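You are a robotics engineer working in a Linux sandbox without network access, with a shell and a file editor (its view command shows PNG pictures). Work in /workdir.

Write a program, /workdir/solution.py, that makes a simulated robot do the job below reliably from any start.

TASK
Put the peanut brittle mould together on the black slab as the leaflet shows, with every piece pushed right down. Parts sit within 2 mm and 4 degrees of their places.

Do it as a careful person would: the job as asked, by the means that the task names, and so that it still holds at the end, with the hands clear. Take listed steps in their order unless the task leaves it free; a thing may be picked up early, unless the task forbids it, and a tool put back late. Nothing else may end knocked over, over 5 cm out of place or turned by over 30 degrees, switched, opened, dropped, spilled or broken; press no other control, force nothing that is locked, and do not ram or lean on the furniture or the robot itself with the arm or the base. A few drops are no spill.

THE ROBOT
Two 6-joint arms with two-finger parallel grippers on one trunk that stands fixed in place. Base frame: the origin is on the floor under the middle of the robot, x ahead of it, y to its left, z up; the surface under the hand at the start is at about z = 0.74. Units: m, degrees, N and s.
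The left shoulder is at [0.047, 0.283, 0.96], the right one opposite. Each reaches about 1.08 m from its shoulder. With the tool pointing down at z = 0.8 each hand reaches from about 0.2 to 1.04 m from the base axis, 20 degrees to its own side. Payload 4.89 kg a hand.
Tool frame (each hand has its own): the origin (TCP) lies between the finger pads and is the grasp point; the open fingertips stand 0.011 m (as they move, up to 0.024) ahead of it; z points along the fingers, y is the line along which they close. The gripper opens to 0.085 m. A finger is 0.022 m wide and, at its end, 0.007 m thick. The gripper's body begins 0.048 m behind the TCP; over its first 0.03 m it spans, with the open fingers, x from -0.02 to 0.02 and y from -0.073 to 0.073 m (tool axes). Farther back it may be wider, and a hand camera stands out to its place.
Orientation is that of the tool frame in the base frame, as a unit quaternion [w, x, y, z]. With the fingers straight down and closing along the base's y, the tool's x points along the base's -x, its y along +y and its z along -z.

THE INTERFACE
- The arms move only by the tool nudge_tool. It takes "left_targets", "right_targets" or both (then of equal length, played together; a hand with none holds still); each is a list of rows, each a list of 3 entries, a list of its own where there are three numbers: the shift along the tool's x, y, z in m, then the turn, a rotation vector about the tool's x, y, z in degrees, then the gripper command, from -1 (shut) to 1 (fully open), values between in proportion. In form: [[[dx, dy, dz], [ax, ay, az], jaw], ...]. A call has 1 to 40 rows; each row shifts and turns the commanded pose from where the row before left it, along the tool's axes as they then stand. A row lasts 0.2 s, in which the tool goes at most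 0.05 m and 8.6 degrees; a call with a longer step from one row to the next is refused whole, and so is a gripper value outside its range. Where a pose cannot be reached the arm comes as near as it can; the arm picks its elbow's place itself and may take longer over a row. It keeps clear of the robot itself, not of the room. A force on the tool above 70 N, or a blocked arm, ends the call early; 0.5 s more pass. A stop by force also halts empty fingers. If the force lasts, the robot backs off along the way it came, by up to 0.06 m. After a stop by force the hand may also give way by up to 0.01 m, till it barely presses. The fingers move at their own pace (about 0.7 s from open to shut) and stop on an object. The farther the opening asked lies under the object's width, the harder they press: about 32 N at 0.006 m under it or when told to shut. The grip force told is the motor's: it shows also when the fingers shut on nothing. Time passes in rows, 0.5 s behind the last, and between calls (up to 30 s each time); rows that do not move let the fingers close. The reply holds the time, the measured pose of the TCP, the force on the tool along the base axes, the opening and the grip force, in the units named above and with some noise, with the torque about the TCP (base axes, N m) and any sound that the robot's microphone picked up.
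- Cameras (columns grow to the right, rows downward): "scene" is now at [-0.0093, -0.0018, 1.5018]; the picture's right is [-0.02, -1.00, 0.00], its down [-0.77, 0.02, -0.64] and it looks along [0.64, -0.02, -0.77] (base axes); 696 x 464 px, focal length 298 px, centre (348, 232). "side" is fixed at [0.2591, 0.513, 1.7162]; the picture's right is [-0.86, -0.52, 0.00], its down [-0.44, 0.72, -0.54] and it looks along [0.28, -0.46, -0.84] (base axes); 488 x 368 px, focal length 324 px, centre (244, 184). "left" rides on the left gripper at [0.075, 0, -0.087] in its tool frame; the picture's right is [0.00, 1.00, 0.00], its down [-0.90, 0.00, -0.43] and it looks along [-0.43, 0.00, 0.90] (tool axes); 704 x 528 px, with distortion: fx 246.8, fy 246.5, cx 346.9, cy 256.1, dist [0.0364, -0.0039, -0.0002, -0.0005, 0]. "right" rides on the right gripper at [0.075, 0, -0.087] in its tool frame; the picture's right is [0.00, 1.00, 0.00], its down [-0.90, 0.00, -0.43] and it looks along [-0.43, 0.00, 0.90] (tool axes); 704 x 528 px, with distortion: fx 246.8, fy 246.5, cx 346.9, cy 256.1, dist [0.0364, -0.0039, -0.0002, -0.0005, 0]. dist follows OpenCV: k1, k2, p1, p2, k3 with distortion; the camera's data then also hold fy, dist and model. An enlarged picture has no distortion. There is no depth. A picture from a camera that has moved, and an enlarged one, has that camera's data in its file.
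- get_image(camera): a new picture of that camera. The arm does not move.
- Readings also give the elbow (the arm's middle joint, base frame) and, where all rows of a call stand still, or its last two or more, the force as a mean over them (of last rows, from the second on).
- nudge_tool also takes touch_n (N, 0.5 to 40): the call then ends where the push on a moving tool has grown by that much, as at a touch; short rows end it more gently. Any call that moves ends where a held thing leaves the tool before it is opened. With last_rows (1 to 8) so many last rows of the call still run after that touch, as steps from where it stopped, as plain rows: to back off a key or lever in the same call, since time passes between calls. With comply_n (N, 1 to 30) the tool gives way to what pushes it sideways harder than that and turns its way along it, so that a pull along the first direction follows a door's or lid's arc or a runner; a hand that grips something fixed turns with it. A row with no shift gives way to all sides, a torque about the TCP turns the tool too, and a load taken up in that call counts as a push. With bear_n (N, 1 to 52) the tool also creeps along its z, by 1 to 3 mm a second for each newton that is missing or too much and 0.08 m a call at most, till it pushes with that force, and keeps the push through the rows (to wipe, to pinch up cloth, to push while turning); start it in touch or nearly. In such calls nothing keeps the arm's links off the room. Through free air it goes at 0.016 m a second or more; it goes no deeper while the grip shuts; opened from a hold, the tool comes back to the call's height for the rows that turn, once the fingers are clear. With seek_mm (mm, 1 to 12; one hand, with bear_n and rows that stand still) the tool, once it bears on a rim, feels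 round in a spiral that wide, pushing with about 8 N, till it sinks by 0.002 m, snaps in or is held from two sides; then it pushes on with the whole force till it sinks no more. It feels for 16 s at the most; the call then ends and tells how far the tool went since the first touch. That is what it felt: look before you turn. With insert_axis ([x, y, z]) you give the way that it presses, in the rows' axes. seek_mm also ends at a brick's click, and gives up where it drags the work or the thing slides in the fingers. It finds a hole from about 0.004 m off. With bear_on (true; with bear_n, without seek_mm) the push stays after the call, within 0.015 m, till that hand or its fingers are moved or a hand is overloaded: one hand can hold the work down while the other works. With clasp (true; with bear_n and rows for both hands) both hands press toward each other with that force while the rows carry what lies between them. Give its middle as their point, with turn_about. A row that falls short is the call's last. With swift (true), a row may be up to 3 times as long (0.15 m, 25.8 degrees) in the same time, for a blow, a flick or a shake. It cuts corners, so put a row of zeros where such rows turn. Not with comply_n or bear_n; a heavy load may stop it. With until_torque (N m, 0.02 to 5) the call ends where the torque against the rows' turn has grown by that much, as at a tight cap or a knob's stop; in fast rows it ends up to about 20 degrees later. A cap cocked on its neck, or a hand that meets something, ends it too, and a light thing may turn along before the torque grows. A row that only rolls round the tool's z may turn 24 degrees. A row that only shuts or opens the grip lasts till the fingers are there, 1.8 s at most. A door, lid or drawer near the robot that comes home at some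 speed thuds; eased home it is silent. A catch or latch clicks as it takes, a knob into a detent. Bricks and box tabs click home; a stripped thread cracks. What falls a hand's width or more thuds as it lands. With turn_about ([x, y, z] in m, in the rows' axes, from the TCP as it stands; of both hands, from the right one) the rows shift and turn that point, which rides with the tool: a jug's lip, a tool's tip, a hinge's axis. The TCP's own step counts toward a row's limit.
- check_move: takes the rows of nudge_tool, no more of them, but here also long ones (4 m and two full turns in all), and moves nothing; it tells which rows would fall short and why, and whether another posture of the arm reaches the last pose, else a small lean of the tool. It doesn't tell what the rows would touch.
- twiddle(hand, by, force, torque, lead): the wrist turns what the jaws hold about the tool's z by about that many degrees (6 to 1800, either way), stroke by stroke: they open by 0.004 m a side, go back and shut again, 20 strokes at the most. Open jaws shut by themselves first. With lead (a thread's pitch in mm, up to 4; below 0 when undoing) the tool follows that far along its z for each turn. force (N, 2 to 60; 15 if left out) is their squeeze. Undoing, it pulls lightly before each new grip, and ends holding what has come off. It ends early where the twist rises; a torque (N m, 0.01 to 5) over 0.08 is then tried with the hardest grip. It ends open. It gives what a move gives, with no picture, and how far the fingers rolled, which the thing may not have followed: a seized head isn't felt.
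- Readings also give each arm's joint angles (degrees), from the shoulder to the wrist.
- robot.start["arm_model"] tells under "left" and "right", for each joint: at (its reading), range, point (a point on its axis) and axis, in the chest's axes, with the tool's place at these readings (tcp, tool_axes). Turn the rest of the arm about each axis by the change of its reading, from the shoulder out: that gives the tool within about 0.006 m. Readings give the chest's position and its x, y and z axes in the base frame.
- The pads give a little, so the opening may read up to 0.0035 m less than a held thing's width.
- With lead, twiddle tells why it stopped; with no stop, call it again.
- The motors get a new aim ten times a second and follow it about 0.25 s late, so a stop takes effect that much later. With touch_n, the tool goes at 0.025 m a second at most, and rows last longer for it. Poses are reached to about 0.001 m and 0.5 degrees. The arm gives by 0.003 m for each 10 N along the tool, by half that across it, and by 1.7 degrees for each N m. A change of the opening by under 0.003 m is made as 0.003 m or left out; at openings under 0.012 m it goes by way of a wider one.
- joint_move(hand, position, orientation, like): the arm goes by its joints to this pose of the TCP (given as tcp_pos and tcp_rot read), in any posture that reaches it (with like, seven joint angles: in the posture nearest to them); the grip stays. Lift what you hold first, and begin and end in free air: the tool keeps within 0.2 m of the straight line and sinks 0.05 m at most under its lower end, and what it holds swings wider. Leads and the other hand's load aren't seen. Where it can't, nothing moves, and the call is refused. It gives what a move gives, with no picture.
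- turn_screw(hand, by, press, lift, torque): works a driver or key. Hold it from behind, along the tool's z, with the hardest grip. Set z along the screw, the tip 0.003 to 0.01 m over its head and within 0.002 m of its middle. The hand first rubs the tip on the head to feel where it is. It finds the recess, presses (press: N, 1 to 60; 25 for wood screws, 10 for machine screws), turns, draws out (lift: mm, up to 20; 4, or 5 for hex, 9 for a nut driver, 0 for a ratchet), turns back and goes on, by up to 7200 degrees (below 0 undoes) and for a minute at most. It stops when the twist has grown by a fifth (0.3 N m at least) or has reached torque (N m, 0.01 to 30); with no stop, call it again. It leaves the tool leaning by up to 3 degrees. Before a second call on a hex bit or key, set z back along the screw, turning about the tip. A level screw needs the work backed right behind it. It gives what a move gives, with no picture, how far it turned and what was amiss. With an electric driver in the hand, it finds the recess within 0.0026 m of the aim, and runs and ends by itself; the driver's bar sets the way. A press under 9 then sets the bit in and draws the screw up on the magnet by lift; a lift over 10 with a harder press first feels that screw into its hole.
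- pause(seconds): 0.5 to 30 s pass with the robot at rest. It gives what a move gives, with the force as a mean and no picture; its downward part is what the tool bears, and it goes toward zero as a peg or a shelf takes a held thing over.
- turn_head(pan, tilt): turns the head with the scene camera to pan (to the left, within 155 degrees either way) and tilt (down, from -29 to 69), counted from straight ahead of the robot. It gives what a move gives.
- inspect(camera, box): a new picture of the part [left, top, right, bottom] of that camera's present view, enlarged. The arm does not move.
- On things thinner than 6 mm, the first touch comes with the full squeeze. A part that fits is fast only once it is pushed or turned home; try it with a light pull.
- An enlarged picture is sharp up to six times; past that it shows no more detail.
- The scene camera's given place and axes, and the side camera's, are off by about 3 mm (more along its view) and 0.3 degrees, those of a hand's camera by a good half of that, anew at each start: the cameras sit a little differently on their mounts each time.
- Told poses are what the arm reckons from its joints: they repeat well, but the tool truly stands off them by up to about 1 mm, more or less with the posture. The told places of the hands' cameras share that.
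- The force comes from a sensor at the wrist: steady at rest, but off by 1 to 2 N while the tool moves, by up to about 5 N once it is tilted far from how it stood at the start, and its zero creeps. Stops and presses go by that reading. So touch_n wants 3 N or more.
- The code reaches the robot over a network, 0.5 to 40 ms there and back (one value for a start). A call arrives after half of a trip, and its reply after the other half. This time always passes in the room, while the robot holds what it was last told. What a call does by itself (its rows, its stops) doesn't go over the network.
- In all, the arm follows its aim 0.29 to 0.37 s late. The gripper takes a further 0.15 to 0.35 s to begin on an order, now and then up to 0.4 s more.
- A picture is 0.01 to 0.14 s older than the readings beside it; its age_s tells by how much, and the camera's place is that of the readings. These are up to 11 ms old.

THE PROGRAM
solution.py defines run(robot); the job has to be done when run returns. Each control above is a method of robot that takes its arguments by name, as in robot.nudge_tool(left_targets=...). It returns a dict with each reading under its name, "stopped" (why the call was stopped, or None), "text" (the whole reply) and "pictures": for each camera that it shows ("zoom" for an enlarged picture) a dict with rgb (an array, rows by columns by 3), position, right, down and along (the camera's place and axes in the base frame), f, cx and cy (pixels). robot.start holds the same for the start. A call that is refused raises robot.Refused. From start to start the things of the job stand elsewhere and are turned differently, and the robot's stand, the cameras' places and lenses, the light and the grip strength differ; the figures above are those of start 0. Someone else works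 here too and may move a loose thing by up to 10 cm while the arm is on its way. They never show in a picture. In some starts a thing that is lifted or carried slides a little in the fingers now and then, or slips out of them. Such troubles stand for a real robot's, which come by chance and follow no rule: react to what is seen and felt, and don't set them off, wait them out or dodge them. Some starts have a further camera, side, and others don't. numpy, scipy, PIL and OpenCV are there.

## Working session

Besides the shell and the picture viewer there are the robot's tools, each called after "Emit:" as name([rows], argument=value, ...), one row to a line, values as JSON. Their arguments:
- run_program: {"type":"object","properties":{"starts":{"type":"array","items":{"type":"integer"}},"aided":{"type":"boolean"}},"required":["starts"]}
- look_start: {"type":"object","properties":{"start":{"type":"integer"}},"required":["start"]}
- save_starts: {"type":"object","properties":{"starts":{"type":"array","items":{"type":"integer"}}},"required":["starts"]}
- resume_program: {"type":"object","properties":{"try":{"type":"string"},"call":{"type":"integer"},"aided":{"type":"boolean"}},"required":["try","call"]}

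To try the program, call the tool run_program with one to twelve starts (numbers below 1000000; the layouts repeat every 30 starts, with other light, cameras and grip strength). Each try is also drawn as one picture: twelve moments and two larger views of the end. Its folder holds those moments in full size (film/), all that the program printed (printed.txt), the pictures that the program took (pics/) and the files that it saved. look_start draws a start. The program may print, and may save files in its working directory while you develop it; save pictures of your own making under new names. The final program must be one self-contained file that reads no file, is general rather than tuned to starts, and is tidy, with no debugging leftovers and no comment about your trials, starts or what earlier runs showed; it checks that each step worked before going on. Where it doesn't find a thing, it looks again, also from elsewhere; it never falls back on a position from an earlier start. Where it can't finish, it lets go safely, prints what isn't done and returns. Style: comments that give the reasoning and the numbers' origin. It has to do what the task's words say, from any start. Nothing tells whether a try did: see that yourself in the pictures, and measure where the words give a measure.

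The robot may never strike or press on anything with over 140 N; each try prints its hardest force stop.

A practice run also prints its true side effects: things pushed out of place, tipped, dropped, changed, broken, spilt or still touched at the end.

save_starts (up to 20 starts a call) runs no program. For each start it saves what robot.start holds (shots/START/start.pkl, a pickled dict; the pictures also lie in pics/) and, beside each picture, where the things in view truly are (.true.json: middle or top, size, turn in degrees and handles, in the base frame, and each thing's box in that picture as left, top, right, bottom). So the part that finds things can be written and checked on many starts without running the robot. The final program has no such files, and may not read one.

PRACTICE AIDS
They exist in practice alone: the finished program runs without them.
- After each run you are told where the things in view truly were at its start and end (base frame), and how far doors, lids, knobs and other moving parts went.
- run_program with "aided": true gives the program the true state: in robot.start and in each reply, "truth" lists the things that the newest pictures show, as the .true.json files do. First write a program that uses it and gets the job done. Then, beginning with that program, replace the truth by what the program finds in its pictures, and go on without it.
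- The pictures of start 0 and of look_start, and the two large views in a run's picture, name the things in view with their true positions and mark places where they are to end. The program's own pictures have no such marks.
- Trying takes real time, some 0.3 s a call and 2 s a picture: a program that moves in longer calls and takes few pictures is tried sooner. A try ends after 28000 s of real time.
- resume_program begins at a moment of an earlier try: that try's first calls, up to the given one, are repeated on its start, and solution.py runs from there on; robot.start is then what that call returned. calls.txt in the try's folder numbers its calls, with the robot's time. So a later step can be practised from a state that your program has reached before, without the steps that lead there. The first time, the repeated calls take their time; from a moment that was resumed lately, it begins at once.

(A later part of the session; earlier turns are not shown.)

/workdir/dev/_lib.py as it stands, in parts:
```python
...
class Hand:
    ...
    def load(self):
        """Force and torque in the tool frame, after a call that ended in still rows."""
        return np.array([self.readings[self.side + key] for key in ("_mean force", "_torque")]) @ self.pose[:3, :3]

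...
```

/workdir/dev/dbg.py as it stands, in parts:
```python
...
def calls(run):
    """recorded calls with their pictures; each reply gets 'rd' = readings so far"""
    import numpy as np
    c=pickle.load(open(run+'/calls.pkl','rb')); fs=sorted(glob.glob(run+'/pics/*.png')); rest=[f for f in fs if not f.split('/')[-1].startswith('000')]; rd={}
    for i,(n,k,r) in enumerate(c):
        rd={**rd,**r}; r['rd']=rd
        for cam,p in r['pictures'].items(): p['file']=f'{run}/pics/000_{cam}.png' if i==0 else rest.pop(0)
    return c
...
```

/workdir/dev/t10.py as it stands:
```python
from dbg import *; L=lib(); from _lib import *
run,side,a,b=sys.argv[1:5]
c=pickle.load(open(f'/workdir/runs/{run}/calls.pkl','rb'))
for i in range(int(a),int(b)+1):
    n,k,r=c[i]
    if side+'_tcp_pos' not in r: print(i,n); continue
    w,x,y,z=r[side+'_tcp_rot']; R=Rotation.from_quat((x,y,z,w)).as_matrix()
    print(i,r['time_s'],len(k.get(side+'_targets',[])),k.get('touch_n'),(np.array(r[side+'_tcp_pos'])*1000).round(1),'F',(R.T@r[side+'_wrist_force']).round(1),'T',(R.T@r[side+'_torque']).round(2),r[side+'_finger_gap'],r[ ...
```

```bash
cd /workdir/dev; python3 t10.py 041_start16 right 425 448 | cut -c1-170; python3 t10.py 041_start16 right 459 467 | cut -c1-170; grep -h "hold .* sank" ../runs/041_start*/log.txt | sed -E 's/.*sank ([-0-9.]+).*/\1/' | sort -n | uniq -c | tr '\n' ';'
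```

```text
425 927.5 9 None [729.  19. 822.] F [ 0.1 -0.1  0.7] T [ 0.   -0.02  0.01] 0.0 23.5  []
426 931.3 21 5 [728.9  19.3 810.1] F [ 0.6  0.5 -0.5] T [ 0.09 -0.08  0.01] 0.0 23.3 stopped in row 16 (right hand): the force on the tool changed by as much as was asked
427 933.1 6 None [728.8  19.3 809.9] F [ 12.5  -6.3 -44.2] T [0.2  0.25 0.01] 0.0 19.0  []
428 934.9 6 None [728.8  19.3 809.9] F [  9.8  -3.3 -45.1] T [0.17 0.24 0.03] 0.0 19.3  []
429 936.7 6 None [728.7  19.2 809.9] F [  6.6  -0.1 -44.8] T [0.13 0.22 0.03] 0.0 18.7  []
430 941.6 0 None [728.8  19.2 809.9] F [  6.4  -0.1 -44.6] T [0.13 0.23 0.03] 0.0 19.3  []
431 945.4 0 4 [728.8  19.2 809.9] F [  6.3  -0.  -44.9] T [0.12 0.23 0.02] 0.0 19.1 stopped in row 17 (left hand): the force on the tool changed by as much as was asked; 
432 947.9 0 25 [728.7  19.2 809.9] F [  3.1   0.5 -43.9] T [0.09 0.11 0.05] 0.0 18.5 stopped in row 10 (left hand): the force on the tool changed by as much as was asked;
433 948.7 0 None [728.7  19.2 809.9] F [  3.2   0.7 -43.5] T [0.09 0.18 0.02] 0.0 18.7  []
434 950.1 0 None [728.7  19.2 809.9] F [  3.    1.6 -44. ] T [0.14 0.19 0.01] 0.0 19.3  []
435 954.0 0 4 [728.8  19.2 809.9] F [  3.3   0.9 -44.1] T [ 0.13  0.13 -0.01] 0.0 19.0 stopped in row 17 (left hand): the force on the tool changed by as much as was aske
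436 956.5 0 25 [728.8  19.2 809.9] F [  3.1   0.9 -44. ] T [0.15 0.18 0.02] 0.0 19.2 stopped in row 10 (left hand): the force on the tool changed by as much as was asked;
437 957.3 0 None [728.8  19.2 809.9] F [  3.    1.1 -43.6] T [0.14 0.16 0.03] 0.0 18.6  []
438 958.7 0 None [728.8  19.2 809.9] F [  3.3   0.9 -44. ] T [0.09 0.14 0.02] 0.0 19.4  []
439 962.5 0 4 [728.8  19.2 809.9] F [  3.2   0.9 -44. ] T [0.12 0.14 0.  ] 0.0 18.7 stopped in row 16 (left hand): the force on the tool changed by as much as was asked; 
440 965.1 0 25 [728.8  19.2 809.9] F [  2.8   0.9 -43.8] T [0.12 0.16 0.  ] 0.0 19.3 stopped in row 10 (left hand): the force on the tool changed by as much as was asked;
441 965.9 0 None [728.8  19.2 809.9] F [  2.9   0.6 -43.6] T [0.08 0.15 0.01] 0.0 19.4  []
442 966.9 2 None [728.4  18.4 810. ] F [-4.   2.2 -7.2] T [ 0.01 -0.03  0.05] 0.0 23.6  []
443 969.5 10 None [581.7  12.4 818.9] F [-0.3  0.5  0.6] T [0.08 0.05 0.03] 0.0 23.7  []
444 974.7 21 5 [581.9  10.8 799.6] F [ 0.9 -2.8  0.5] T [ 0.07 -0.11  0.03] 0.0 23.7 stopped in row 21 (right hand): the force on the tool changed by as much as was asked
445 976.5 6 None [581.5  10.4 781.8] F [ 12.2 -12.7 -41.5] T [0.28 0.13 0.05] 0.0 19.1  []
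446 978.3 6 None [581.5  10.3 781.8] F [  7.1  -6.3 -43.7] T [0.29 0.2  0.05] 0.0 19.4  []
447 980.1 6 None [581.5  10.3 781.8] F [  1.3  -3.2 -44. ] T [0.23 0.25 0.04] 0.0 19.2  []
448 981.7 0 None [581.5  10.3 781.8] F [  1.5  -3.3 -44.3] T [0.23 0.26 0.05] 0.0 18.8  []
459 1006.4 0 None [581.5  10.4 781.8] F [  1.4  -3.5 -46.1] T [0.21 0.29 0.03] 0.0 18.8  []
460 1007.4 2 None [579.4   9.7 782. ] F [-3.4  0.7 -3.9] T [-0.02 -0.15 -0.  ] 0.0 23.7  []
461 1012.5 0 None [579.2   9.7 782. ] F [-2.8  0.8 -4.2] T [ 0.05 -0.12  0.01] 0.0 19.5  []
462 1016.4 0 5 [579.2   9.7 782. ] F [ 0.1  0.3 -0.1] T [ 0.08 -0.03  0.03] 0.0 23.5 stopped in row 17 (left hand): the force on the tool changed by as much as was asked;
463 1018.2 0 None [578.3   9.5 782.8] F [0.1 0.3 0.6] T [ 0.06 -0.01  0.03] 0.0 22.9  []
464 1020.0 0 None [578.3   9.5 782.7] F [0.2 0.1 0.8] T [ 0.02 -0.01  0.02] 0.0 23.4  []
465 1021.8 0 None [578.4   9.5 782.7] F [0.2 0.3 0.3] T [ 0.05 -0.01  0.02] 0.0 23.3  []
466 1026.1 18 None [655.3  27.5 824.2] F [-0.7 -0.1  0.9] T [-0.02  0.13  0.01] 0.0 23.5  []
467 1029.8 22 4 [656.   27.2 811.2] F [ 0.2  0.7 -1.6] T [-0.05  0.05  0.01] 0.0 23.2 stopped in row 16 (right hand): the force on the tool changed by as much as was aske
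      4 0.0;     48 0.1;     32 0.2;      6 0.3;      1 0.4;      1 0.5;      1 0.6;      2 0.7;      1 0.9;      1 1.0;      2 1.1;      1 1.2;      1 1.4;      1 1.7;      1 17.8;
```

```bash
cd /workdir/dev; python3 - <<'E'
import pickle,numpy as np
c=pickle.load(open('/workdir/runs/041_start16/calls.pkl','rb'))
for i in (424,430,441,442,443,444,445,447,465,466):
    r=c[i][2]; print(i,[(t['name'][:4],t['centre'],t.get('turn_deg',t.get('turn')),t['tilt']) for t in r['truth'] if t['name'] in('stone slab','grooved rail')])
print(c[442][1],c[442][2]['text'][:600]); print(np.array([r[0] for r in c[443][1]['right_targets']]).sum(0))
print([t for t in c[444][2]['truth'] if t['name']=='grooved rail'][0])
E
```

```text
424 [('ston', [0.65, 0.134, 0.759], None, 0), ('groo', [0.578, 0.131, 0.773], None, 4), ('groo', [0.724, 0.137, 0.772], None, 0)]
430 [('ston', [0.65, 0.134, 0.759], None, 0), ('groo', [0.578, 0.131, 0.773], None, 4), ('groo', [0.724, 0.137, 0.772], None, 0)]
441 [('ston', [0.651, 0.134, 0.759], None, 0), ('groo', [0.578, 0.131, 0.773], None, 4), ('groo', [0.724, 0.137, 0.772], None, 0)]
442 [('ston', [0.651, 0.134, 0.759], None, 0), ('groo', [0.578, 0.131, 0.773], None, 4), ('groo', [0.724, 0.137, 0.772], None, 0)]
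443 [('ston', [0.629, 0.133, 0.759], None, 0), ('groo', [0.556, 0.138, 0.773], None, 3), ('groo', [0.702, 0.129, 0.772], None, 0)]
444 [('ston', [0.629, 0.133, 0.759], None, 0), ('groo', [0.556, 0.138, 0.772], None, 3), ('groo', [0.702, 0.129, 0.772], None, 0)]
445 [('ston', [0.629, 0.133, 0.759], None, 0), ('groo', [0.556, 0.138, 0.773], None, 3), ('groo', [0.702, 0.129, 0.772], None, 0)]
447 [('ston', [0.629, 0.133, 0.759], None, 0), ('groo', [0.556, 0.138, 0.773], None, 3), ('groo', [0.702, 0.129, 0.772], None, 0)]
465 [('ston', [0.629, 0.134, 0.759], None, 0), ('groo', [0.556, 0.138, 0.773], None, 3), ('groo', [0.702, 0.129, 0.772], None, 0)]
466 [('ston', [0.652, 0.14, 0.759], None, 0), ('groo', [0.579, 0.137, 0.772], None, 2), ('groo', [0.725, 0.144, 0.772], None, 0)]
{'right_targets': [[[-6.100127260921795e-05, 5.896189869710009e-05, -0.009999640110486041], [9.939054528280005e-17, -2.4848083448933725e-17, -9.93838239595917e-16], -1.0], [[-6.100127260932897e-05, 5.896189869710009e-05, -0.009999640110486041], [0.0, 0.0, 0.0], -1.0]]} time_s: 966.9
left_tcp_pos: [0.6511, 0.1709, 0.8204]
left_tcp_rot: [-0.001, 0.692, 0.722, 0.002]
left_wrist_force: [-0.8, -0.7, 0.8]
left_torque: [0.1, -0.15, 0.02]
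left_finger_gap: 0.0
left_grasp_force: 23.5
left_joint angles: [10.9, 32.7, 0.0, 97.9, 130.6, 90.2, -76.8]
left_elbow: [0.284, 0.3701, 1.318]
right_tcp_pos: [0.7284, 0.0184, 0.81]
right_tcp_rot: [0.002, -0.017, 1.0, 0.0]
right_wrist_force: [3.9, 2.3, 7.2]
right_torque: [-0.01, -0.03, -0.05]
right_finger_gap: 0.0
right_grasp_force: 23.6
right_joint angles: [23.6, 51.9, 0.0, 63.9, 116.0, 90.1, 21.7]
right_elbow: [0.3641, -0.28, 1.222
[ 1.45360496e-01 -2.58397091e-05 -1.25350063e-02]
{'name': 'grooved rail', 'centre': [0.556, 0.138, 0.772], 'size': [0.276, 0.022, 0.028], 'yaw': 86.0, 'tilt': 3, 'foot_top_z': [0.758, 0.787]}
```

```bash
cd /workdir; wc -l dev/src/*.py; cat dev/src/g_job.py
```

```text
   93 dev/src/a_base.py
  188 dev/src/b_shapes.py
  256 dev/src/c_vision.py
  216 dev/src/d_find.py
  190 dev/src/e_arm.py
   77 dev/src/e_grasp.py
  246 dev/src/f_job.py
  523 dev/src/g_job.py
 1789 total


# -------------------------------------------------------------------------------------- the job

# A sway across a piece, in rows, as parts of its width; and the steps in mm along a piece that stands
# on a rim.  These reach 4 mm either way, as far as it may have slid in the fingers.
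SWAY = (0, 0.5, 1, 1, 0.5, 0, -0.5, -1, -1, -0.5, 0)
SEARCH = (2, 2, -2, -2, -2, -2, 2, 2)
GIVE = 0.2 * MM   # sideways, of the arm and the fingers, for each N
FLUSH = 0.8 * MM  # how well the fingertips can tell a change of height
PROUD = 1.6 * MM  # and a height itself, with the arm's own error


class Job(Workplace):
    """The steps that put the pieces into the mould."""

    def __init__(self, robot):
        super().__init__(robot)
        self.prepared = False
        self.last_seen = {}  # for each kind of piece, where to look first for a missing one
        self.botched = []    # tool poses of grasps that failed

    # -------------------------------------------------------------------------------- picking up

    def best_grasp(self, piece, hand, dearest):
        """The cheapest grasp with room for the fingers that the arm can reach, if under `dearest`."""
        fixed = [part for part in self.obstacles(but=piece) if clearance([part], piece.boxes(), 0.2) < 0.2]
        above = hand.plan([pose((0.5, piece.centre[1] * 0.7, HIGH), DOWN)])
        out_of_reach = set()
        for cost, hold, opening in grasps(piece, hand):
            if cost >= dearest:
                return None
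            T, width = piece.T @ hold, width_between_pads(piece.shape, inverse(hold))
            key = (*hold[:3, :2].round(2).flat, hold[0, 3].round(3))
            if (key in out_of_reach or any(np.less(gap_between(T, other), (0.008, 20)).all() for other in self.botched[-3:])
                    or any(clearance(placed(T, gripper_boxes(gap) + [CAMERA_BOX]), fixed, 0.002) < MM for gap in (opening, width))):
                continue
            if above and hand.plan([T @ pose(-0.12 * Z), T, shifted(T, 0.07 * Z)], 0.08, (above[0][-1], above[1])):
                return cost, hold, opening
            out_of_reach.add(key)
        return None

    def stuck_in(self, piece):
        """The seat of a piece in whose notch a loose piece stands, if any."""
        return next((seat for seat, body in self.seated.items()
                     if clearance(piece.boxes(), [(body.T, body.shape.half)]) < -2 * MM), None)

    def choose(self, seat):
        """The piece that is in the way, or else easiest to bring to the seat, with hand and grasp."""
        best, dearest, shape = None, 80, seat.shape
        pieces = [piece for piece in self.loose if piece.shape is shape]
        for piece in sorted(pieces, key=lambda piece: np.linalg.norm(piece.centre - self.slab.centre)):
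            raised = placed(pose(6 * MM * Z), piece.boxes())
            covered = clearance(raised, [part for other in self.loose if other is not piece for part in other.boxes()] + [TABLE]) < -MM
            on_slab = clearance(piece.boxes(), [(self.slab.T, SLAB.half + (0, 0, 0.1))]) < 0
            failures = sum(on_body(np.array([apply(T, 0.02 * Z)] * 2), piece, 0.01) for T in self.botched)
            stuck = self.stuck_in(piece)  # then the hand on that neighbour's side has to hold it down
            near = self.hand_for(piece.centre - (self.slab.T[:3, :3] @ stuck.T[:3, 3] if stuck else 0))
            for hand in (near,) if stuck else (near, self.other(near)):
                extra = (20 * covered + 30 * (not on_slab) + 2 * (hand is not near)
                         + 10 * np.linalg.norm(piece.centre - self.slab.centre) + 5 * failures)
                grasp = self.best_grasp(piece, hand, dearest - extra)
                if grasp:
                    last = hand if ready_for_seat(shape, inverse(grasp[1])) else self.other(hand)
                    cost = grasp[0] + extra + 12 * (not self.reaches(last, seat))
                    if cost < dearest:
                        dearest, best = cost, (hand, piece, *grasp[1:])
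        if best is None:
            self.botched = []
            raise Trouble(f"no {shape.name} can be " + ("got hold of" if pieces else "seen"), pieces[0].centre if pieces else None)
        log('choose', best[0].side, show(best[1]), 'cost', round(dearest, 1), 'hold', (best[2][:3, 3] / MM).round(), best[2][:3, 2].round(2), round(best[3], 3))
        return best

    def measure(self, hand, piece, sigma, reach):
        """Fit a piece in a new picture, and make sure that it is where it was thought to be."""
        other = self.other(hand)
        view = hand.look(envelope(piece, 0.012).corners, self.leaflet + placed(other.pose, gripper_boxes(other.gap)))
        keep('measure', [view], self)
        log('   measure', end=' ') or setattr(self, 'before', piece.T)
        fit([(piece, sigma)], [view], self.bodies(), reach)
        log(show(piece), 'moved', (apply(inverse(self.before), piece.centre) / MM).round(1), np.round([*support(piece, [view], self.bodies()), material(piece, [view], self.bodies())], 2))
        if support(piece, [view], self.bodies())[0] < 0.35 or not (other.held or material(piece, [view], self.bodies()) > 0.4):
            raise Trouble(f"the {piece.shape.name} is not where it was", piece.centre)

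    def take(self, hand, piece, hold, opening):
        """Close in on a piece, looking twice on the way since it may get moved, and shut on it."""
        hand.opening = FULL_GAP
        self.travel(hand, piece.T @ hold @ pose(-0.12 * Z), rest=2)
        self.measure(hand, piece, SURVEYED, 5 * MM)
        hand.opening = opening
        hand.move(piece.T @ hold @ pose(-0.035 * Z), rest=3)
        self.measure(hand, piece, (1, 1, 0.5, 0.3, 0.3, 0.5), 3 * MM)
        width = width_between_pads(piece.shape, inverse(hold))
        depth = np.abs(hold[:3, 2]) @ piece.shape.half + hold[:3, 3] @ hold[:3, 2] + fingertip(width)
        # The fingers grow longer as they shut; for flat steel they go down till they meet the ground.
        growth = fingertip(width) - fingertip(opening)
        goal = piece.T @ hold @ pose(Z * (growth + 7 * MM) * (depth < MM))
        hand.move(piece.T @ hold @ pose(-(depth + 4 * MM) * Z), touch_n=5)
        if hand.feel(goal[:3, 3] - hand.pose[:3, 3], 4):
            short = (inverse(hand.pose) @ piece.T @ hold)[2, 3]
            log('   touched, short by', round(short / MM, 1))
            if short > 4 * MM:
                raise Trouble("the fingers met something on their way down", piece.centre)
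            hand.shift(-hand.pose[:3, 2] * np.floor(growth / MM) * MM)
        hand.set_opening(0)
        log('   shut', hand.gap, (inverse(hand.pose) @ piece.T)[:3, 3].round(4))
        if not 0.5 * width < hand.gap < width + 2.5 * MM:
            raise Trouble(f"the fingers did not get the {piece.shape.name}", piece.centre)
        hand.held, hand.grip = piece, squared(inverse(hand.pose) @ piece.T)

    def pick(self, seat):
        self.search(seat.shape, self.last_seen[seat.shape])
        hand, piece, hold, opening = self.choose(seat)
        self.park(self.other(hand))
        self.botched.append(piece.T @ hold)
        try:
            self.take(hand, piece, hold, opening)
        finally:  # it is in the hand now, or has to be looked for anew
            self.loose.remove(piece)
        stuck = self.stuck_in(piece)
        if stuck:  # the fits are snug enough to lift the whole mould
            hand.held = None  # so it is let go again if the other hand cannot get there
            self.hold_flat(self.other(hand), stuck)
            hand.held = piece
        self.lift(hand)
        if stuck:
            self.other(hand).shift(0.03 * Z)
        self.botched.pop()
        return hand

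    def lift(self, hand):
        rise = max(CARRY_Z - hand.held.corners[:, 2].min(), 0.02)
        if hand.shift(rise * Z, step=0.012):
            raise Trouble(f"the {hand.held.shape.name} does not come free", hand.held.centre)

    def set_down(self, hand):
        """Press the held piece on a free bit of table, which also squares it in the fingers."""
        piece, fixed = hand.held, self.obstacles()
        spots = [pose((*self.slab.centre[:2] + (dx, dy * hand.outward), hand.pose[2, 3]), pointing(yaw_of(hand.pose[:3, :3])))
                 for dx in (-0.19, -0.23) for dy in (0.05, 0.15, -0.05, 0.25)]
        drop = apply(spots[0] @ hand.grip, CORNERS * piece.shape.half)[:, 2].min() - TABLE_Z
        self.travel(hand, *sorted(spots, key=lambda spot: -clearance(placed(shifted(spot, -drop * Z), hand.boxes()), fixed[1:], 0.015)))
        hand.shift(-(drop - 0.02) * Z, step=0.012)
        if not hand.feel(-0.03 * Z, 14) or piece.corners[:, 2].min() > TABLE_Z + 0.012:
            raise Trouble("the table does not feel free where it looked so", piece.centre)
        R = piece.T[:3, :3]
        axis = np.abs(R[2]).argmax()
        piece.T = pose((*piece.centre[:2], TABLE_Z + piece.shape.half[axis]), swing(R[:, axis] * np.sign(R[2, axis]), Z) @ R)
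        log('   set down', ((inverse(hand.grip) @ inverse(hand.pose) @ piece.T)[:3, 3] / MM).round(1))
        hand.grip = inverse(hand.pose) @ piece.T

    # ------------------------------------------------------------------------------ handing over

    def hand_over(self, giver):
        """Pass the piece on, a quarter turn nearer to being held by its top and its middle."""
        taker, piece = self.other(giver), giver.held
        shape, face, given = piece.shape, face_held(giver.grip), inverse(giver.grip)[0, 3]
        away = -np.copysign(1, given)
        if face[1]:
            faces, along = (Z, -Z) if shape is RAIL else (Z,), away * max(APART - abs(given), 0)
        else:
            faces, along = (Y, -Y), away * (APART + MM)
        self.park(taker)
        options = []
        for new, camera_side, spin in itertools.product(faces, (1, -1), (0, -15, 15, -30, 30)):
            # The piece points away from the robot and each hand leans 45 degrees to its own side.
            up, side = unit(face + new), unit(face - new) * giver.outward
            T = pose((self.slab.centre[0] - 0.13, self.slab.centre[1], TABLE_Z + 0.1),
                     turn(Z * spin) @ np.array([np.cross(side, up), side, up]))
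            hold = hold_on(shape, new, along, camera_side, DEEP if new[2] else 0.012)
            offer, accept = T @ inverse(giver.grip), T @ hold
            options.append((abs(spin) + (abs(yaw_of(offer[:3, :3])) + abs(yaw_of(accept[:3, :3]))) / 6, offer, accept, hold))
        for _, offer, accept, hold in sorted(options, key=lambda option: option[0]):
            if giver.plan([offer]) and taker.plan([accept @ pose(-0.12 * Z), accept]):
                break
        else:
            raise Trouble("the hands cannot meet")
        log('hand over', giver.side, face, round(given, 3), 'yaws', round(yaw_of(offer[:3, :3])), round(yaw_of(accept[:3, :3])))
        self.travel(giver, offer)
        self.take(taker, piece, hold, width_between_pads(shape, inverse(hold)) + 0.018)
        giver.held = None
        giver.set_opening(giver.gap + 0.016)
        giver.move(giver.pose @ pose(-0.08 * Z))
        self.park(giver)
        return taker

    # -------------------------------------------------------------------------------- putting in

    def target(self, seat):
        """Where a piece has to go: the pieces that take its ends have play of their own."""
        ideal = self.slab.T @ seat.T
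        ends = apply(ideal, np.outer((-1, 1), seat.shape.half[0] * X))
        bearers = [(self.slab.T @ other.T, body) for other, body in self.seated.items() if other.shape is seat.bearer]
        for end in ends if bearers else ():
            place, body = min(bearers, key=lambda bearer: np.linalg.norm(bearer[0][:3, 3] - end))
            end[:] = apply(body.T @ inverse(place), end)
        return pose((*ends.mean(0)[:2], ideal[2, 3]), turn(Z * heading(ends[1] - ends[0])))

    def line_up(self, hand, seat):
        """The tool's pose with the piece right down in its seat, from one picture of both.

        The camera is in the piece's middle plane, so what counts most is seen best: how far the
        piece is to the side of its grooves.  Errors of arm and camera are the same for both.
        """
        piece, target = hand.held, self.target(seat)
        upright = [hand.grip @ twin for twin in twins(piece.shape) if (hand.grip @ twin)[2, 2] < 0]
        hand.grip = min(upright, key=lambda grip: abs(yaw_of((target @ inverse(grip))[:3, :3])))
        # The camera sees 0.12 m along the piece.  A near end is held back from its groove, so that
        # both show plainly; for a far end the hand goes on till the camera sees its place.
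        end = hand.grip[0, 3] + piece.shape.half[0]
        over = shifted(target, Z * (CARRY_Z + HEIGHT / 2 - target[2, 3])) @ inverse(hand.grip)
        self.travel(hand, over @ pose(X * (-0.012 if end < 0.1 else end - 0.095)), rest=2)
        view = hand.look(apply(hand.pose, patch(np.array([0.07, 0, 0.05]), (0.07, 0.09))), self.leaflet)
        keep('line_up', [view], self)
        told = view.T
        mould = list(self.seated.values()) if seat.bearer else [self.slab]
        others = self.bodies() + [envelope(piece, 2 * MM)]
        fit([(body, UNMOVED) for body in mould], [view], others, 3 * MM, [(view, ARM_ERROR)])
        met = np.concatenate([edge_responses(body, [view], others)[0] for body in mould]).mean()
        to_told = told @ inverse(view.T)
        piece.T = inverse(to_told) @ hand.pose @ hand.grip
        log('   line up: arm', ((apply(to_told, piece.centre) - piece.centre) / MM).round(2), turn_of(to_told[:3, :3]).round(2), 'met', round(met, 2)) or setattr(self, 'before', piece.T)
        if piece.shape is RAIL:  # its grooves show how far it has slid; glints in steel slots do not
            slide(piece, [view], 6 * MM)
        fit([(piece, (2 if piece.shape is RAIL else 0.1, 0.7, 1.5, 0.05, 0.3, 0.3))], [view], reach=1.5 * MM)
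        if piece.shape is not RAIL and end < 0.1:
            slide_to_end(piece, view)
        log('      in hand', (apply(inverse(self.before), piece.centre) / MM).round(2), turn_of((inverse(self.before) @ piece.T)[:3, :3]).round(2), np.round(support(piece, [view]), 2))
        if met < 0.4 or support(piece, [view])[0] < 0.3:
            raise Trouble(f"the {piece.shape.name} or its seat does not show as it should", self.slab.centre)
        hand.grip = inverse(hand.pose) @ to_told @ piece.T
        return to_told @ target @ inverse(hand.grip)

    def enter(self, hand, rim):
        """From the pose `rim`, where the piece would stand on its guides, work it 2.5 mm into them.

        Its height would not tell that it is in, since it turns in the fingers if one end is
        blocked; only the load does.  A blocked piece is swayed sideways under that light load, and
        moved toward the end that is in.  Returns the shift that takes off the side load, or None.
        """
        for _ in range(2):  # the second move makes up for the arm's friction
            hand.move(shifted(rim, 2 * MM * Z), step=4 * MM, rest=3)
        unloaded, steps = hand.load, []
        hand.shift(Z * (rim[2, 3] - 2.5 * MM - hand.pose[2, 3]), rest=4)
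        for count in range(len(SEARCH) + 2):
            force, torque = hand.load - unloaded
            # How much more the camera's end bears than the other one, in N.
            lever = hand.grip[:3, 3] + HEIGHT / 2 * Z
            uneven = (torque - np.cross(lever, force))[1] / hand.held.shape.half[0]
            log('   enter', ((inverse(rim) @ hand.pose)[:3, 3] / MM).round(1), force.round(1), round(uneven, 1), true_held(self, hand))
            aside = GIVE * force * (1, 1, 0)
            if 0.4 * abs(uneven) - force[2] < 2.3:  # free pieces read up to 1.9 N, blocked ones from 2.8
                return aside
            # The way is chosen once, since friction spoils that reading after a step along the piece.
            if not steps and (count or abs(uneven) > -0.5 * force[2]):
                steps = [-np.sign(uneven) * step for step in SEARCH]
            along, width = steps.pop(0) if steps else 0, 3 if count else 2
            hand.play([hand.pose @ pose(aside + np.array([along, width * part, 0]) * MM) for part in SWAY], rest=4)
        return None

    def comes_free(self, hand, rim):
        """Raise a piece off its guides.  The fits grip from 3 mm on; if a rail comes along, go back."""
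        low = hand.pose
        hand.shift(Z * (rim[2, 3] + 0.01 - low[2, 3]), step=3 * MM)  # the pins are twice as long
        if hand.feel(6 * MM * low[:3, 1], 5):
            hand.move(low, step=3 * MM)
            return False
        return True

    def push_down(self, hand, start, z):
        """Push in one stroke; pushed slowly, a piece sticks at each end in turn and tips the rails."""
        # The 4 mm beyond the seat make some 13 N in the arm's give; at 18 N it would slide in the fingers.
        stroke = Z * (z - 4 * MM - hand.pose[2, 3])
        hand.play([shifted(start, stroke * part) for part in (0.5, 1)], rest=1)
        for width in (2, 3, 4):
            log('   pushed to', round((hand.pose[2, 3] - z) / MM, 1), hand.readings[hand.side + '_wrist_force'], true_held(self, hand))
            if hand.pose[2, 3] < z + 3 * MM:
                break
            # One end still stands on a rim.  Rows count from the commanded pose, so the push stays.
            eased = [hand.pose @ pose(np.array([0, width * part, -3]) * MM) for part in SWAY]
            hand.play(eased + [hand.pose], rest=2)

    def insert(self, hand, seat):
        """Feel the held piece into its guides, push it down and let go of it."""
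        piece, down = hand.held, self.line_up(hand, seat)
        # First it is stood beside its guides.  That squares it in the fingers and tells its height.
        hand.move(down @ pose(seat.beside - (seat.rim + 8 * MM) * Z), step=4 * MM, touch_n=6)
        landed = hand.feel(-0.017 * Z, 9, MM)
        log('   landed', ((inverse(down) @ hand.pose)[:3, 3] / MM).round(1), turn_of((inverse(down) @ hand.pose)[:3, :3]).round(2), true_held(self, hand))
        if landed:
            down = pose((*down[:2, 3], hand.pose[2, 3] - seat.rim), hand.pose[:3, :3])
            hand.shift(2 * MM * Z)
        # A long divider has notches of its own.  These are felt onto the walls beside the walls' slots.
        rim = down @ pose(seat.beside * Y * (piece.shape is LONG) - seat.rim * Z)
        aside = self.enter(hand, rim) if landed else None
        if aside is None:
            if self.comes_free(hand, rim):
                raise Trouble(f"the {piece.shape.name} does not go in", self.slab.centre)
            aside = np.zeros(3)
        if piece.shape is LONG:  # moved across while astride the walls, it would drag them along
            found = down @ pose(((inverse(down) @ hand.pose)[0, 3] + aside[0]) * X)
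            hand.shift(5 * MM * Z)
            for height in (HEIGHT, HEIGHT, HEIGHT / 2):
                hand.move(shifted(found, (height + 2.5 * MM) * Z), step=4 * MM, rest=2)
            log('   astride', ((inverse(down) @ hand.pose)[:3, 3] / MM).round(1), hand.readings[hand.side + '_wrist_force'], true_held(self, hand))
            aside = np.zeros(3)
        self.push_down(hand, hand.pose @ pose(aside), down[2, 3])
        piece.T, hand.held = self.target(seat), None
        self.seated[seat] = piece
        hand.set_opening(hand.gap + 0.013)
        hand.shift(0.045 * Z)

    # ----------------------------------------------------------------------------- pressing down

    def poise(self, hand, seat, along, height):
        """Take the shut fingertips over a piece, square across it; returns the TCP's z on its top."""
        place = self.slab.T @ seat.T
        tip = apply(place, (along, 0, HEIGHT / 2 + fingertip(0)))
        yaw = wrap(heading(place[:3, 1]) + 45 * hand.outward, 180) - 45 * hand.outward  # camera not inward
        hand.opening = 0
        self.travel(hand, *(pose(tip + height * Z, pointing(yaw + more)) for more in (0, 180)), rest=3)
        if hand.gap > 1.5 * MM:
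            hand.set_opening(0)
        return tip[2]

    def press(self, hand, seat, along=0.0, start=0.035):
        """Touch a piece lightly, then press it, till that no longer moves it.

        Returns how far it stands above its place at the first and at the last light touch.
        """
        top = self.poise(hand, seat, along, start)

        def sink(force, step):
            hand.feel(Z * (top - 6 * MM - force * 0.3 * MM - hand.pose[2, 3]), force, step)
            return hand.pose[2, 3] - top

        heights = []
        for force in (25, 40, 40):
            heights.append(sink(4, MM))
            pressed = sink(force, 1.5 * MM)
            log('   pressed', SEATS.index(seat), round(heights[-1] / MM, 1), round(pressed / MM, 1))
            hand.shift(max(heights[-1] - pressed, 0.012) * Z)
            if max(heights[-1] - pressed, pressed) < FLUSH:
                break
        return heights[0], heights[-1]

    def press_home(self, hand, seat):
        """Press on the middle, and if that is not enough near both ends; True if it is right down."""
        _, proud = self.press(hand, seat)
        if PROUD < proud < HEIGHT - 4 * MM:  # any higher, and it is not in its guides
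            reach = seat.shape.half[0] - 0.032  # clear of the pieces that cross it
            proud = np.mean([self.press(hand, seat, along)[1] for along in (reach, -reach)])
        return abs(proud) < PROUD

    def hold_flat(self, hand, seat):
        """Bear on a wall's middle or on the near end of a rail; the push stays till the hand is moved."""
        place = (self.slab.T @ seat.T)[:3, :3]
        self.poise(hand, seat, 0.12 * hand.outward * np.sign(place[1, 0]) * (seat.shape is RAIL), 0.012)
        # Straight down, but for 3 N outward, against the way that a rail tips.
        wanted = hand.load[0] + place @ (0, 3, 0) @ hand.pose[:3, :3]
        hand.feel(-0.02 * Z, 5, MM)
        log('   hold', SEATS.index(seat), hand.side, end=' ') or setattr(self, 'before', hand.pose)
        aside = np.zeros(3)
        for _ in range(3):  # a push makes the arm bend sideways too
            hand.play([hand.pose @ pose(aside)], rest=5, bear_n=45, bear_on=True)
            aside = GIVE * (hand.load[0] - wanted) * (1, 1, 0)
            if np.linalg.norm(aside) < MM:
                break
        log('sank', round((self.before - hand.pose)[2, 3] / MM, 1), (hand.load[0] - wanted).round(1), _)

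    def level(self, seats):
        """Press pieces down while the other hand holds first one rail flat, then the other.

        A piece sticks in a rail's groove, so pushing it down can leave that rail tipped on its
        pins, by up to 4 degrees.  With the rail held flat the piece's middle then stands 5 mm high.
        """
        for hand in self.inmost_first():
            self.travel(hand, pose((*self.slab.centre[:2] + (-0.02, 0.14 * hand.outward), TABLE_Z + 0.11), DOWN))
        for hand in self.hands:
            holder = self.other(hand)
            own = [seat for seat in seats if self.hand_for(apply(self.slab.T, seat.T[:3, 3]) - MM * Y) is hand]
            if not own:
                continue
            for count, rail in enumerate(SEATS[:2] * 3):
                self.hold_flat(holder, rail)
                firsts, lasts = np.transpose([self.press(hand, seat, start=0.014) for seat in own])
                holder.shift(0.02 * Z)
                if count and max(firsts - lasts) < FLUSH and max(lasts) < PROUD:
                    break
            else:
                raise Trouble("the pieces do not stay down", self.slab.centre)

    # --------------------------------------------------------------------------------- the whole

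    def prepare(self):
        self.spot_slab()
        for hand in self.hands:
            hand.calibrate()
        self.find_room(self.find_slab(self.left))
        self.find_slab(self.right)
        for side, shapes in ((-1, (WALL, SHORT)), (1, (RAIL, LONG))):
            place = self.slab.centre + (0.02, 0.36 * side, 0)
            self.last_seen.update(dict.fromkeys(shapes, place))
            self.survey(place, (0.2, 0.23))
        self.prepared = True

    def install(self, seat):
        hand = next((hand for hand in self.hands if hand.held), None) or self.pick(seat)
        while not ready_for_seat(hand.held.shape, hand.grip):
            hand = self.hand_over(hand)
        if hand.held.shape is not seat.shape or not self.reaches(hand, seat):
            self.put_away(hand)  # an earlier piece has come out again, or it is for the other hand
            return
        self.park(self.other(hand))
        self.insert(hand, seat)
        if not self.press_home(hand, seat):
            del self.seated[seat]
            raise Trouble(f"the {seat.shape.name} is not right down", self.slab.centre)
        if seat.shape is WALL or not self.next_seat():
            self.level([other for other in self.seated if other.bearer is RAIL])
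            self.park(self.other(hand))
        view = self.view(hand, self.slab.centre + (-0.02, 0, 0.27), self.slab.centre + 0.02 * Z, (0.11, 0.16))
        if self.check_mould([view]):
            raise Trouble("the mould is not as it should be", self.slab.centre)

    def put_away(self, hand):
        self.set_down(hand)
        self.loose.append(hand.held)
        hand.held = None
        self.back_off(hand)

    def back_off(self, hand):
        if hand.pose[2, 3] < TABLE_Z + 0.2:
            hand.set_opening(min(max(hand.gap + 0.012 * (hand.opening == 0), hand.opening), FULL_GAP))
            hand.move(hand.pose @ pose(-0.07 * Z))

    def mend_mould(self):
        """Look at the mould from three sides; what looks off is pressed, and given up if it feels off."""
        hand = self.hand_for(self.slab.centre)
        self.find_slab(hand)
        views = self.survey(self.slab.centre, (0.15, 0.19))
        for seat in self.check_mould(views):
            self.seated[seat].T = self.slab.T @ seat.T
            if not self.press_home(hand, seat):
                del self.seated[seat]
                self.last_seen[seat.shape] = self.slab.centre
        for seat, piece in itertools.product(SEATS, list(self.loose)):
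            if seat not in self.seated and piece.shape is seat.shape and np.less(self.misfit(piece, seat), (3.5 * MM, 0.022)).all():
                if self.press_home(hand, seat):
                    self.loose.remove(piece)
                    self.seated[seat], piece.T = piece, self.slab.T @ seat.T

    def recover(self, where):
        """Get the hands clear, and look again at the place of a trouble."""
        for hand in sorted(self.hands, key=lambda hand: bool(hand.held)):
            if hand.held:
                self.lift(hand)
            else:
                self.back_off(hand)
        for hand in self.inmost_first():
            self.park(hand)
        if where is None:
            return
        holder = next((hand for hand in self.hands if hand.held), None)
        if holder and ready_for_seat(holder.held.shape, holder.grip):
            self.set_down(holder)
            self.lift(holder)
        if np.linalg.norm((where - self.slab.centre)[:2]) < 0.1:
            self.mend_mould()
        elif not holder:
            self.survey(where)

    def next_seat(self):
        return next((seat for seat in SEATS if seat not in self.seated), None)

    def assemble(self):
        """Work through the seats; a trouble is met by a new look and a new try, six times in a row."""
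        trouble, tries, most = None, 0, 0
        while tries < 7:
            try:
                if not self.prepared:
                    self.prepare()
                elif trouble:
                    self.recover(getattr(trouble, "where", None))
                trouble = None
                if self.next_seat():
                    self.install(self.next_seat())
                if len(self.seated) > most:
                    tries, most = -1, len(self.seated)
                if not self.next_seat():
                    self.mend_mould()
                if not self.next_seat():
                    return None
            except (Trouble, self.robot.Refused) as caught:
                log('TROUBLE', caught)
                trouble = caught
                if getattr(trouble, "where", None) is not None and self.prepared and self.next_seat():
                    self.last_seen[self.next_seat().shape] = trouble.where
            tries += 1
        return trouble or Trouble("a piece does not stay in its seat")

    def withdraw(self):
        """Lay down what is still held and take the hands away."""
        for hand in sorted(self.hands, key=lambda hand: bool(hand.held)):
            try:
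                if hand.held:
                    self.lift(hand)
                    self.put_away(hand)
                else:
                    self.back_off(hand)
                if self.slab:
                    self.park(hand)
            except (Trouble, self.robot.Refused) as trouble:
                print(f"The {hand.side} hand could not withdraw: {trouble}")


def run(robot):
    job = Job(robot)
    trouble = job.assemble()
    job.withdraw()
    if trouble:
        print(f"Not done, since {trouble}.  Not in the mould:",
              ", ".join(seat.shape.name for seat in SEATS if seat not in job.seated) or "nothing")
```

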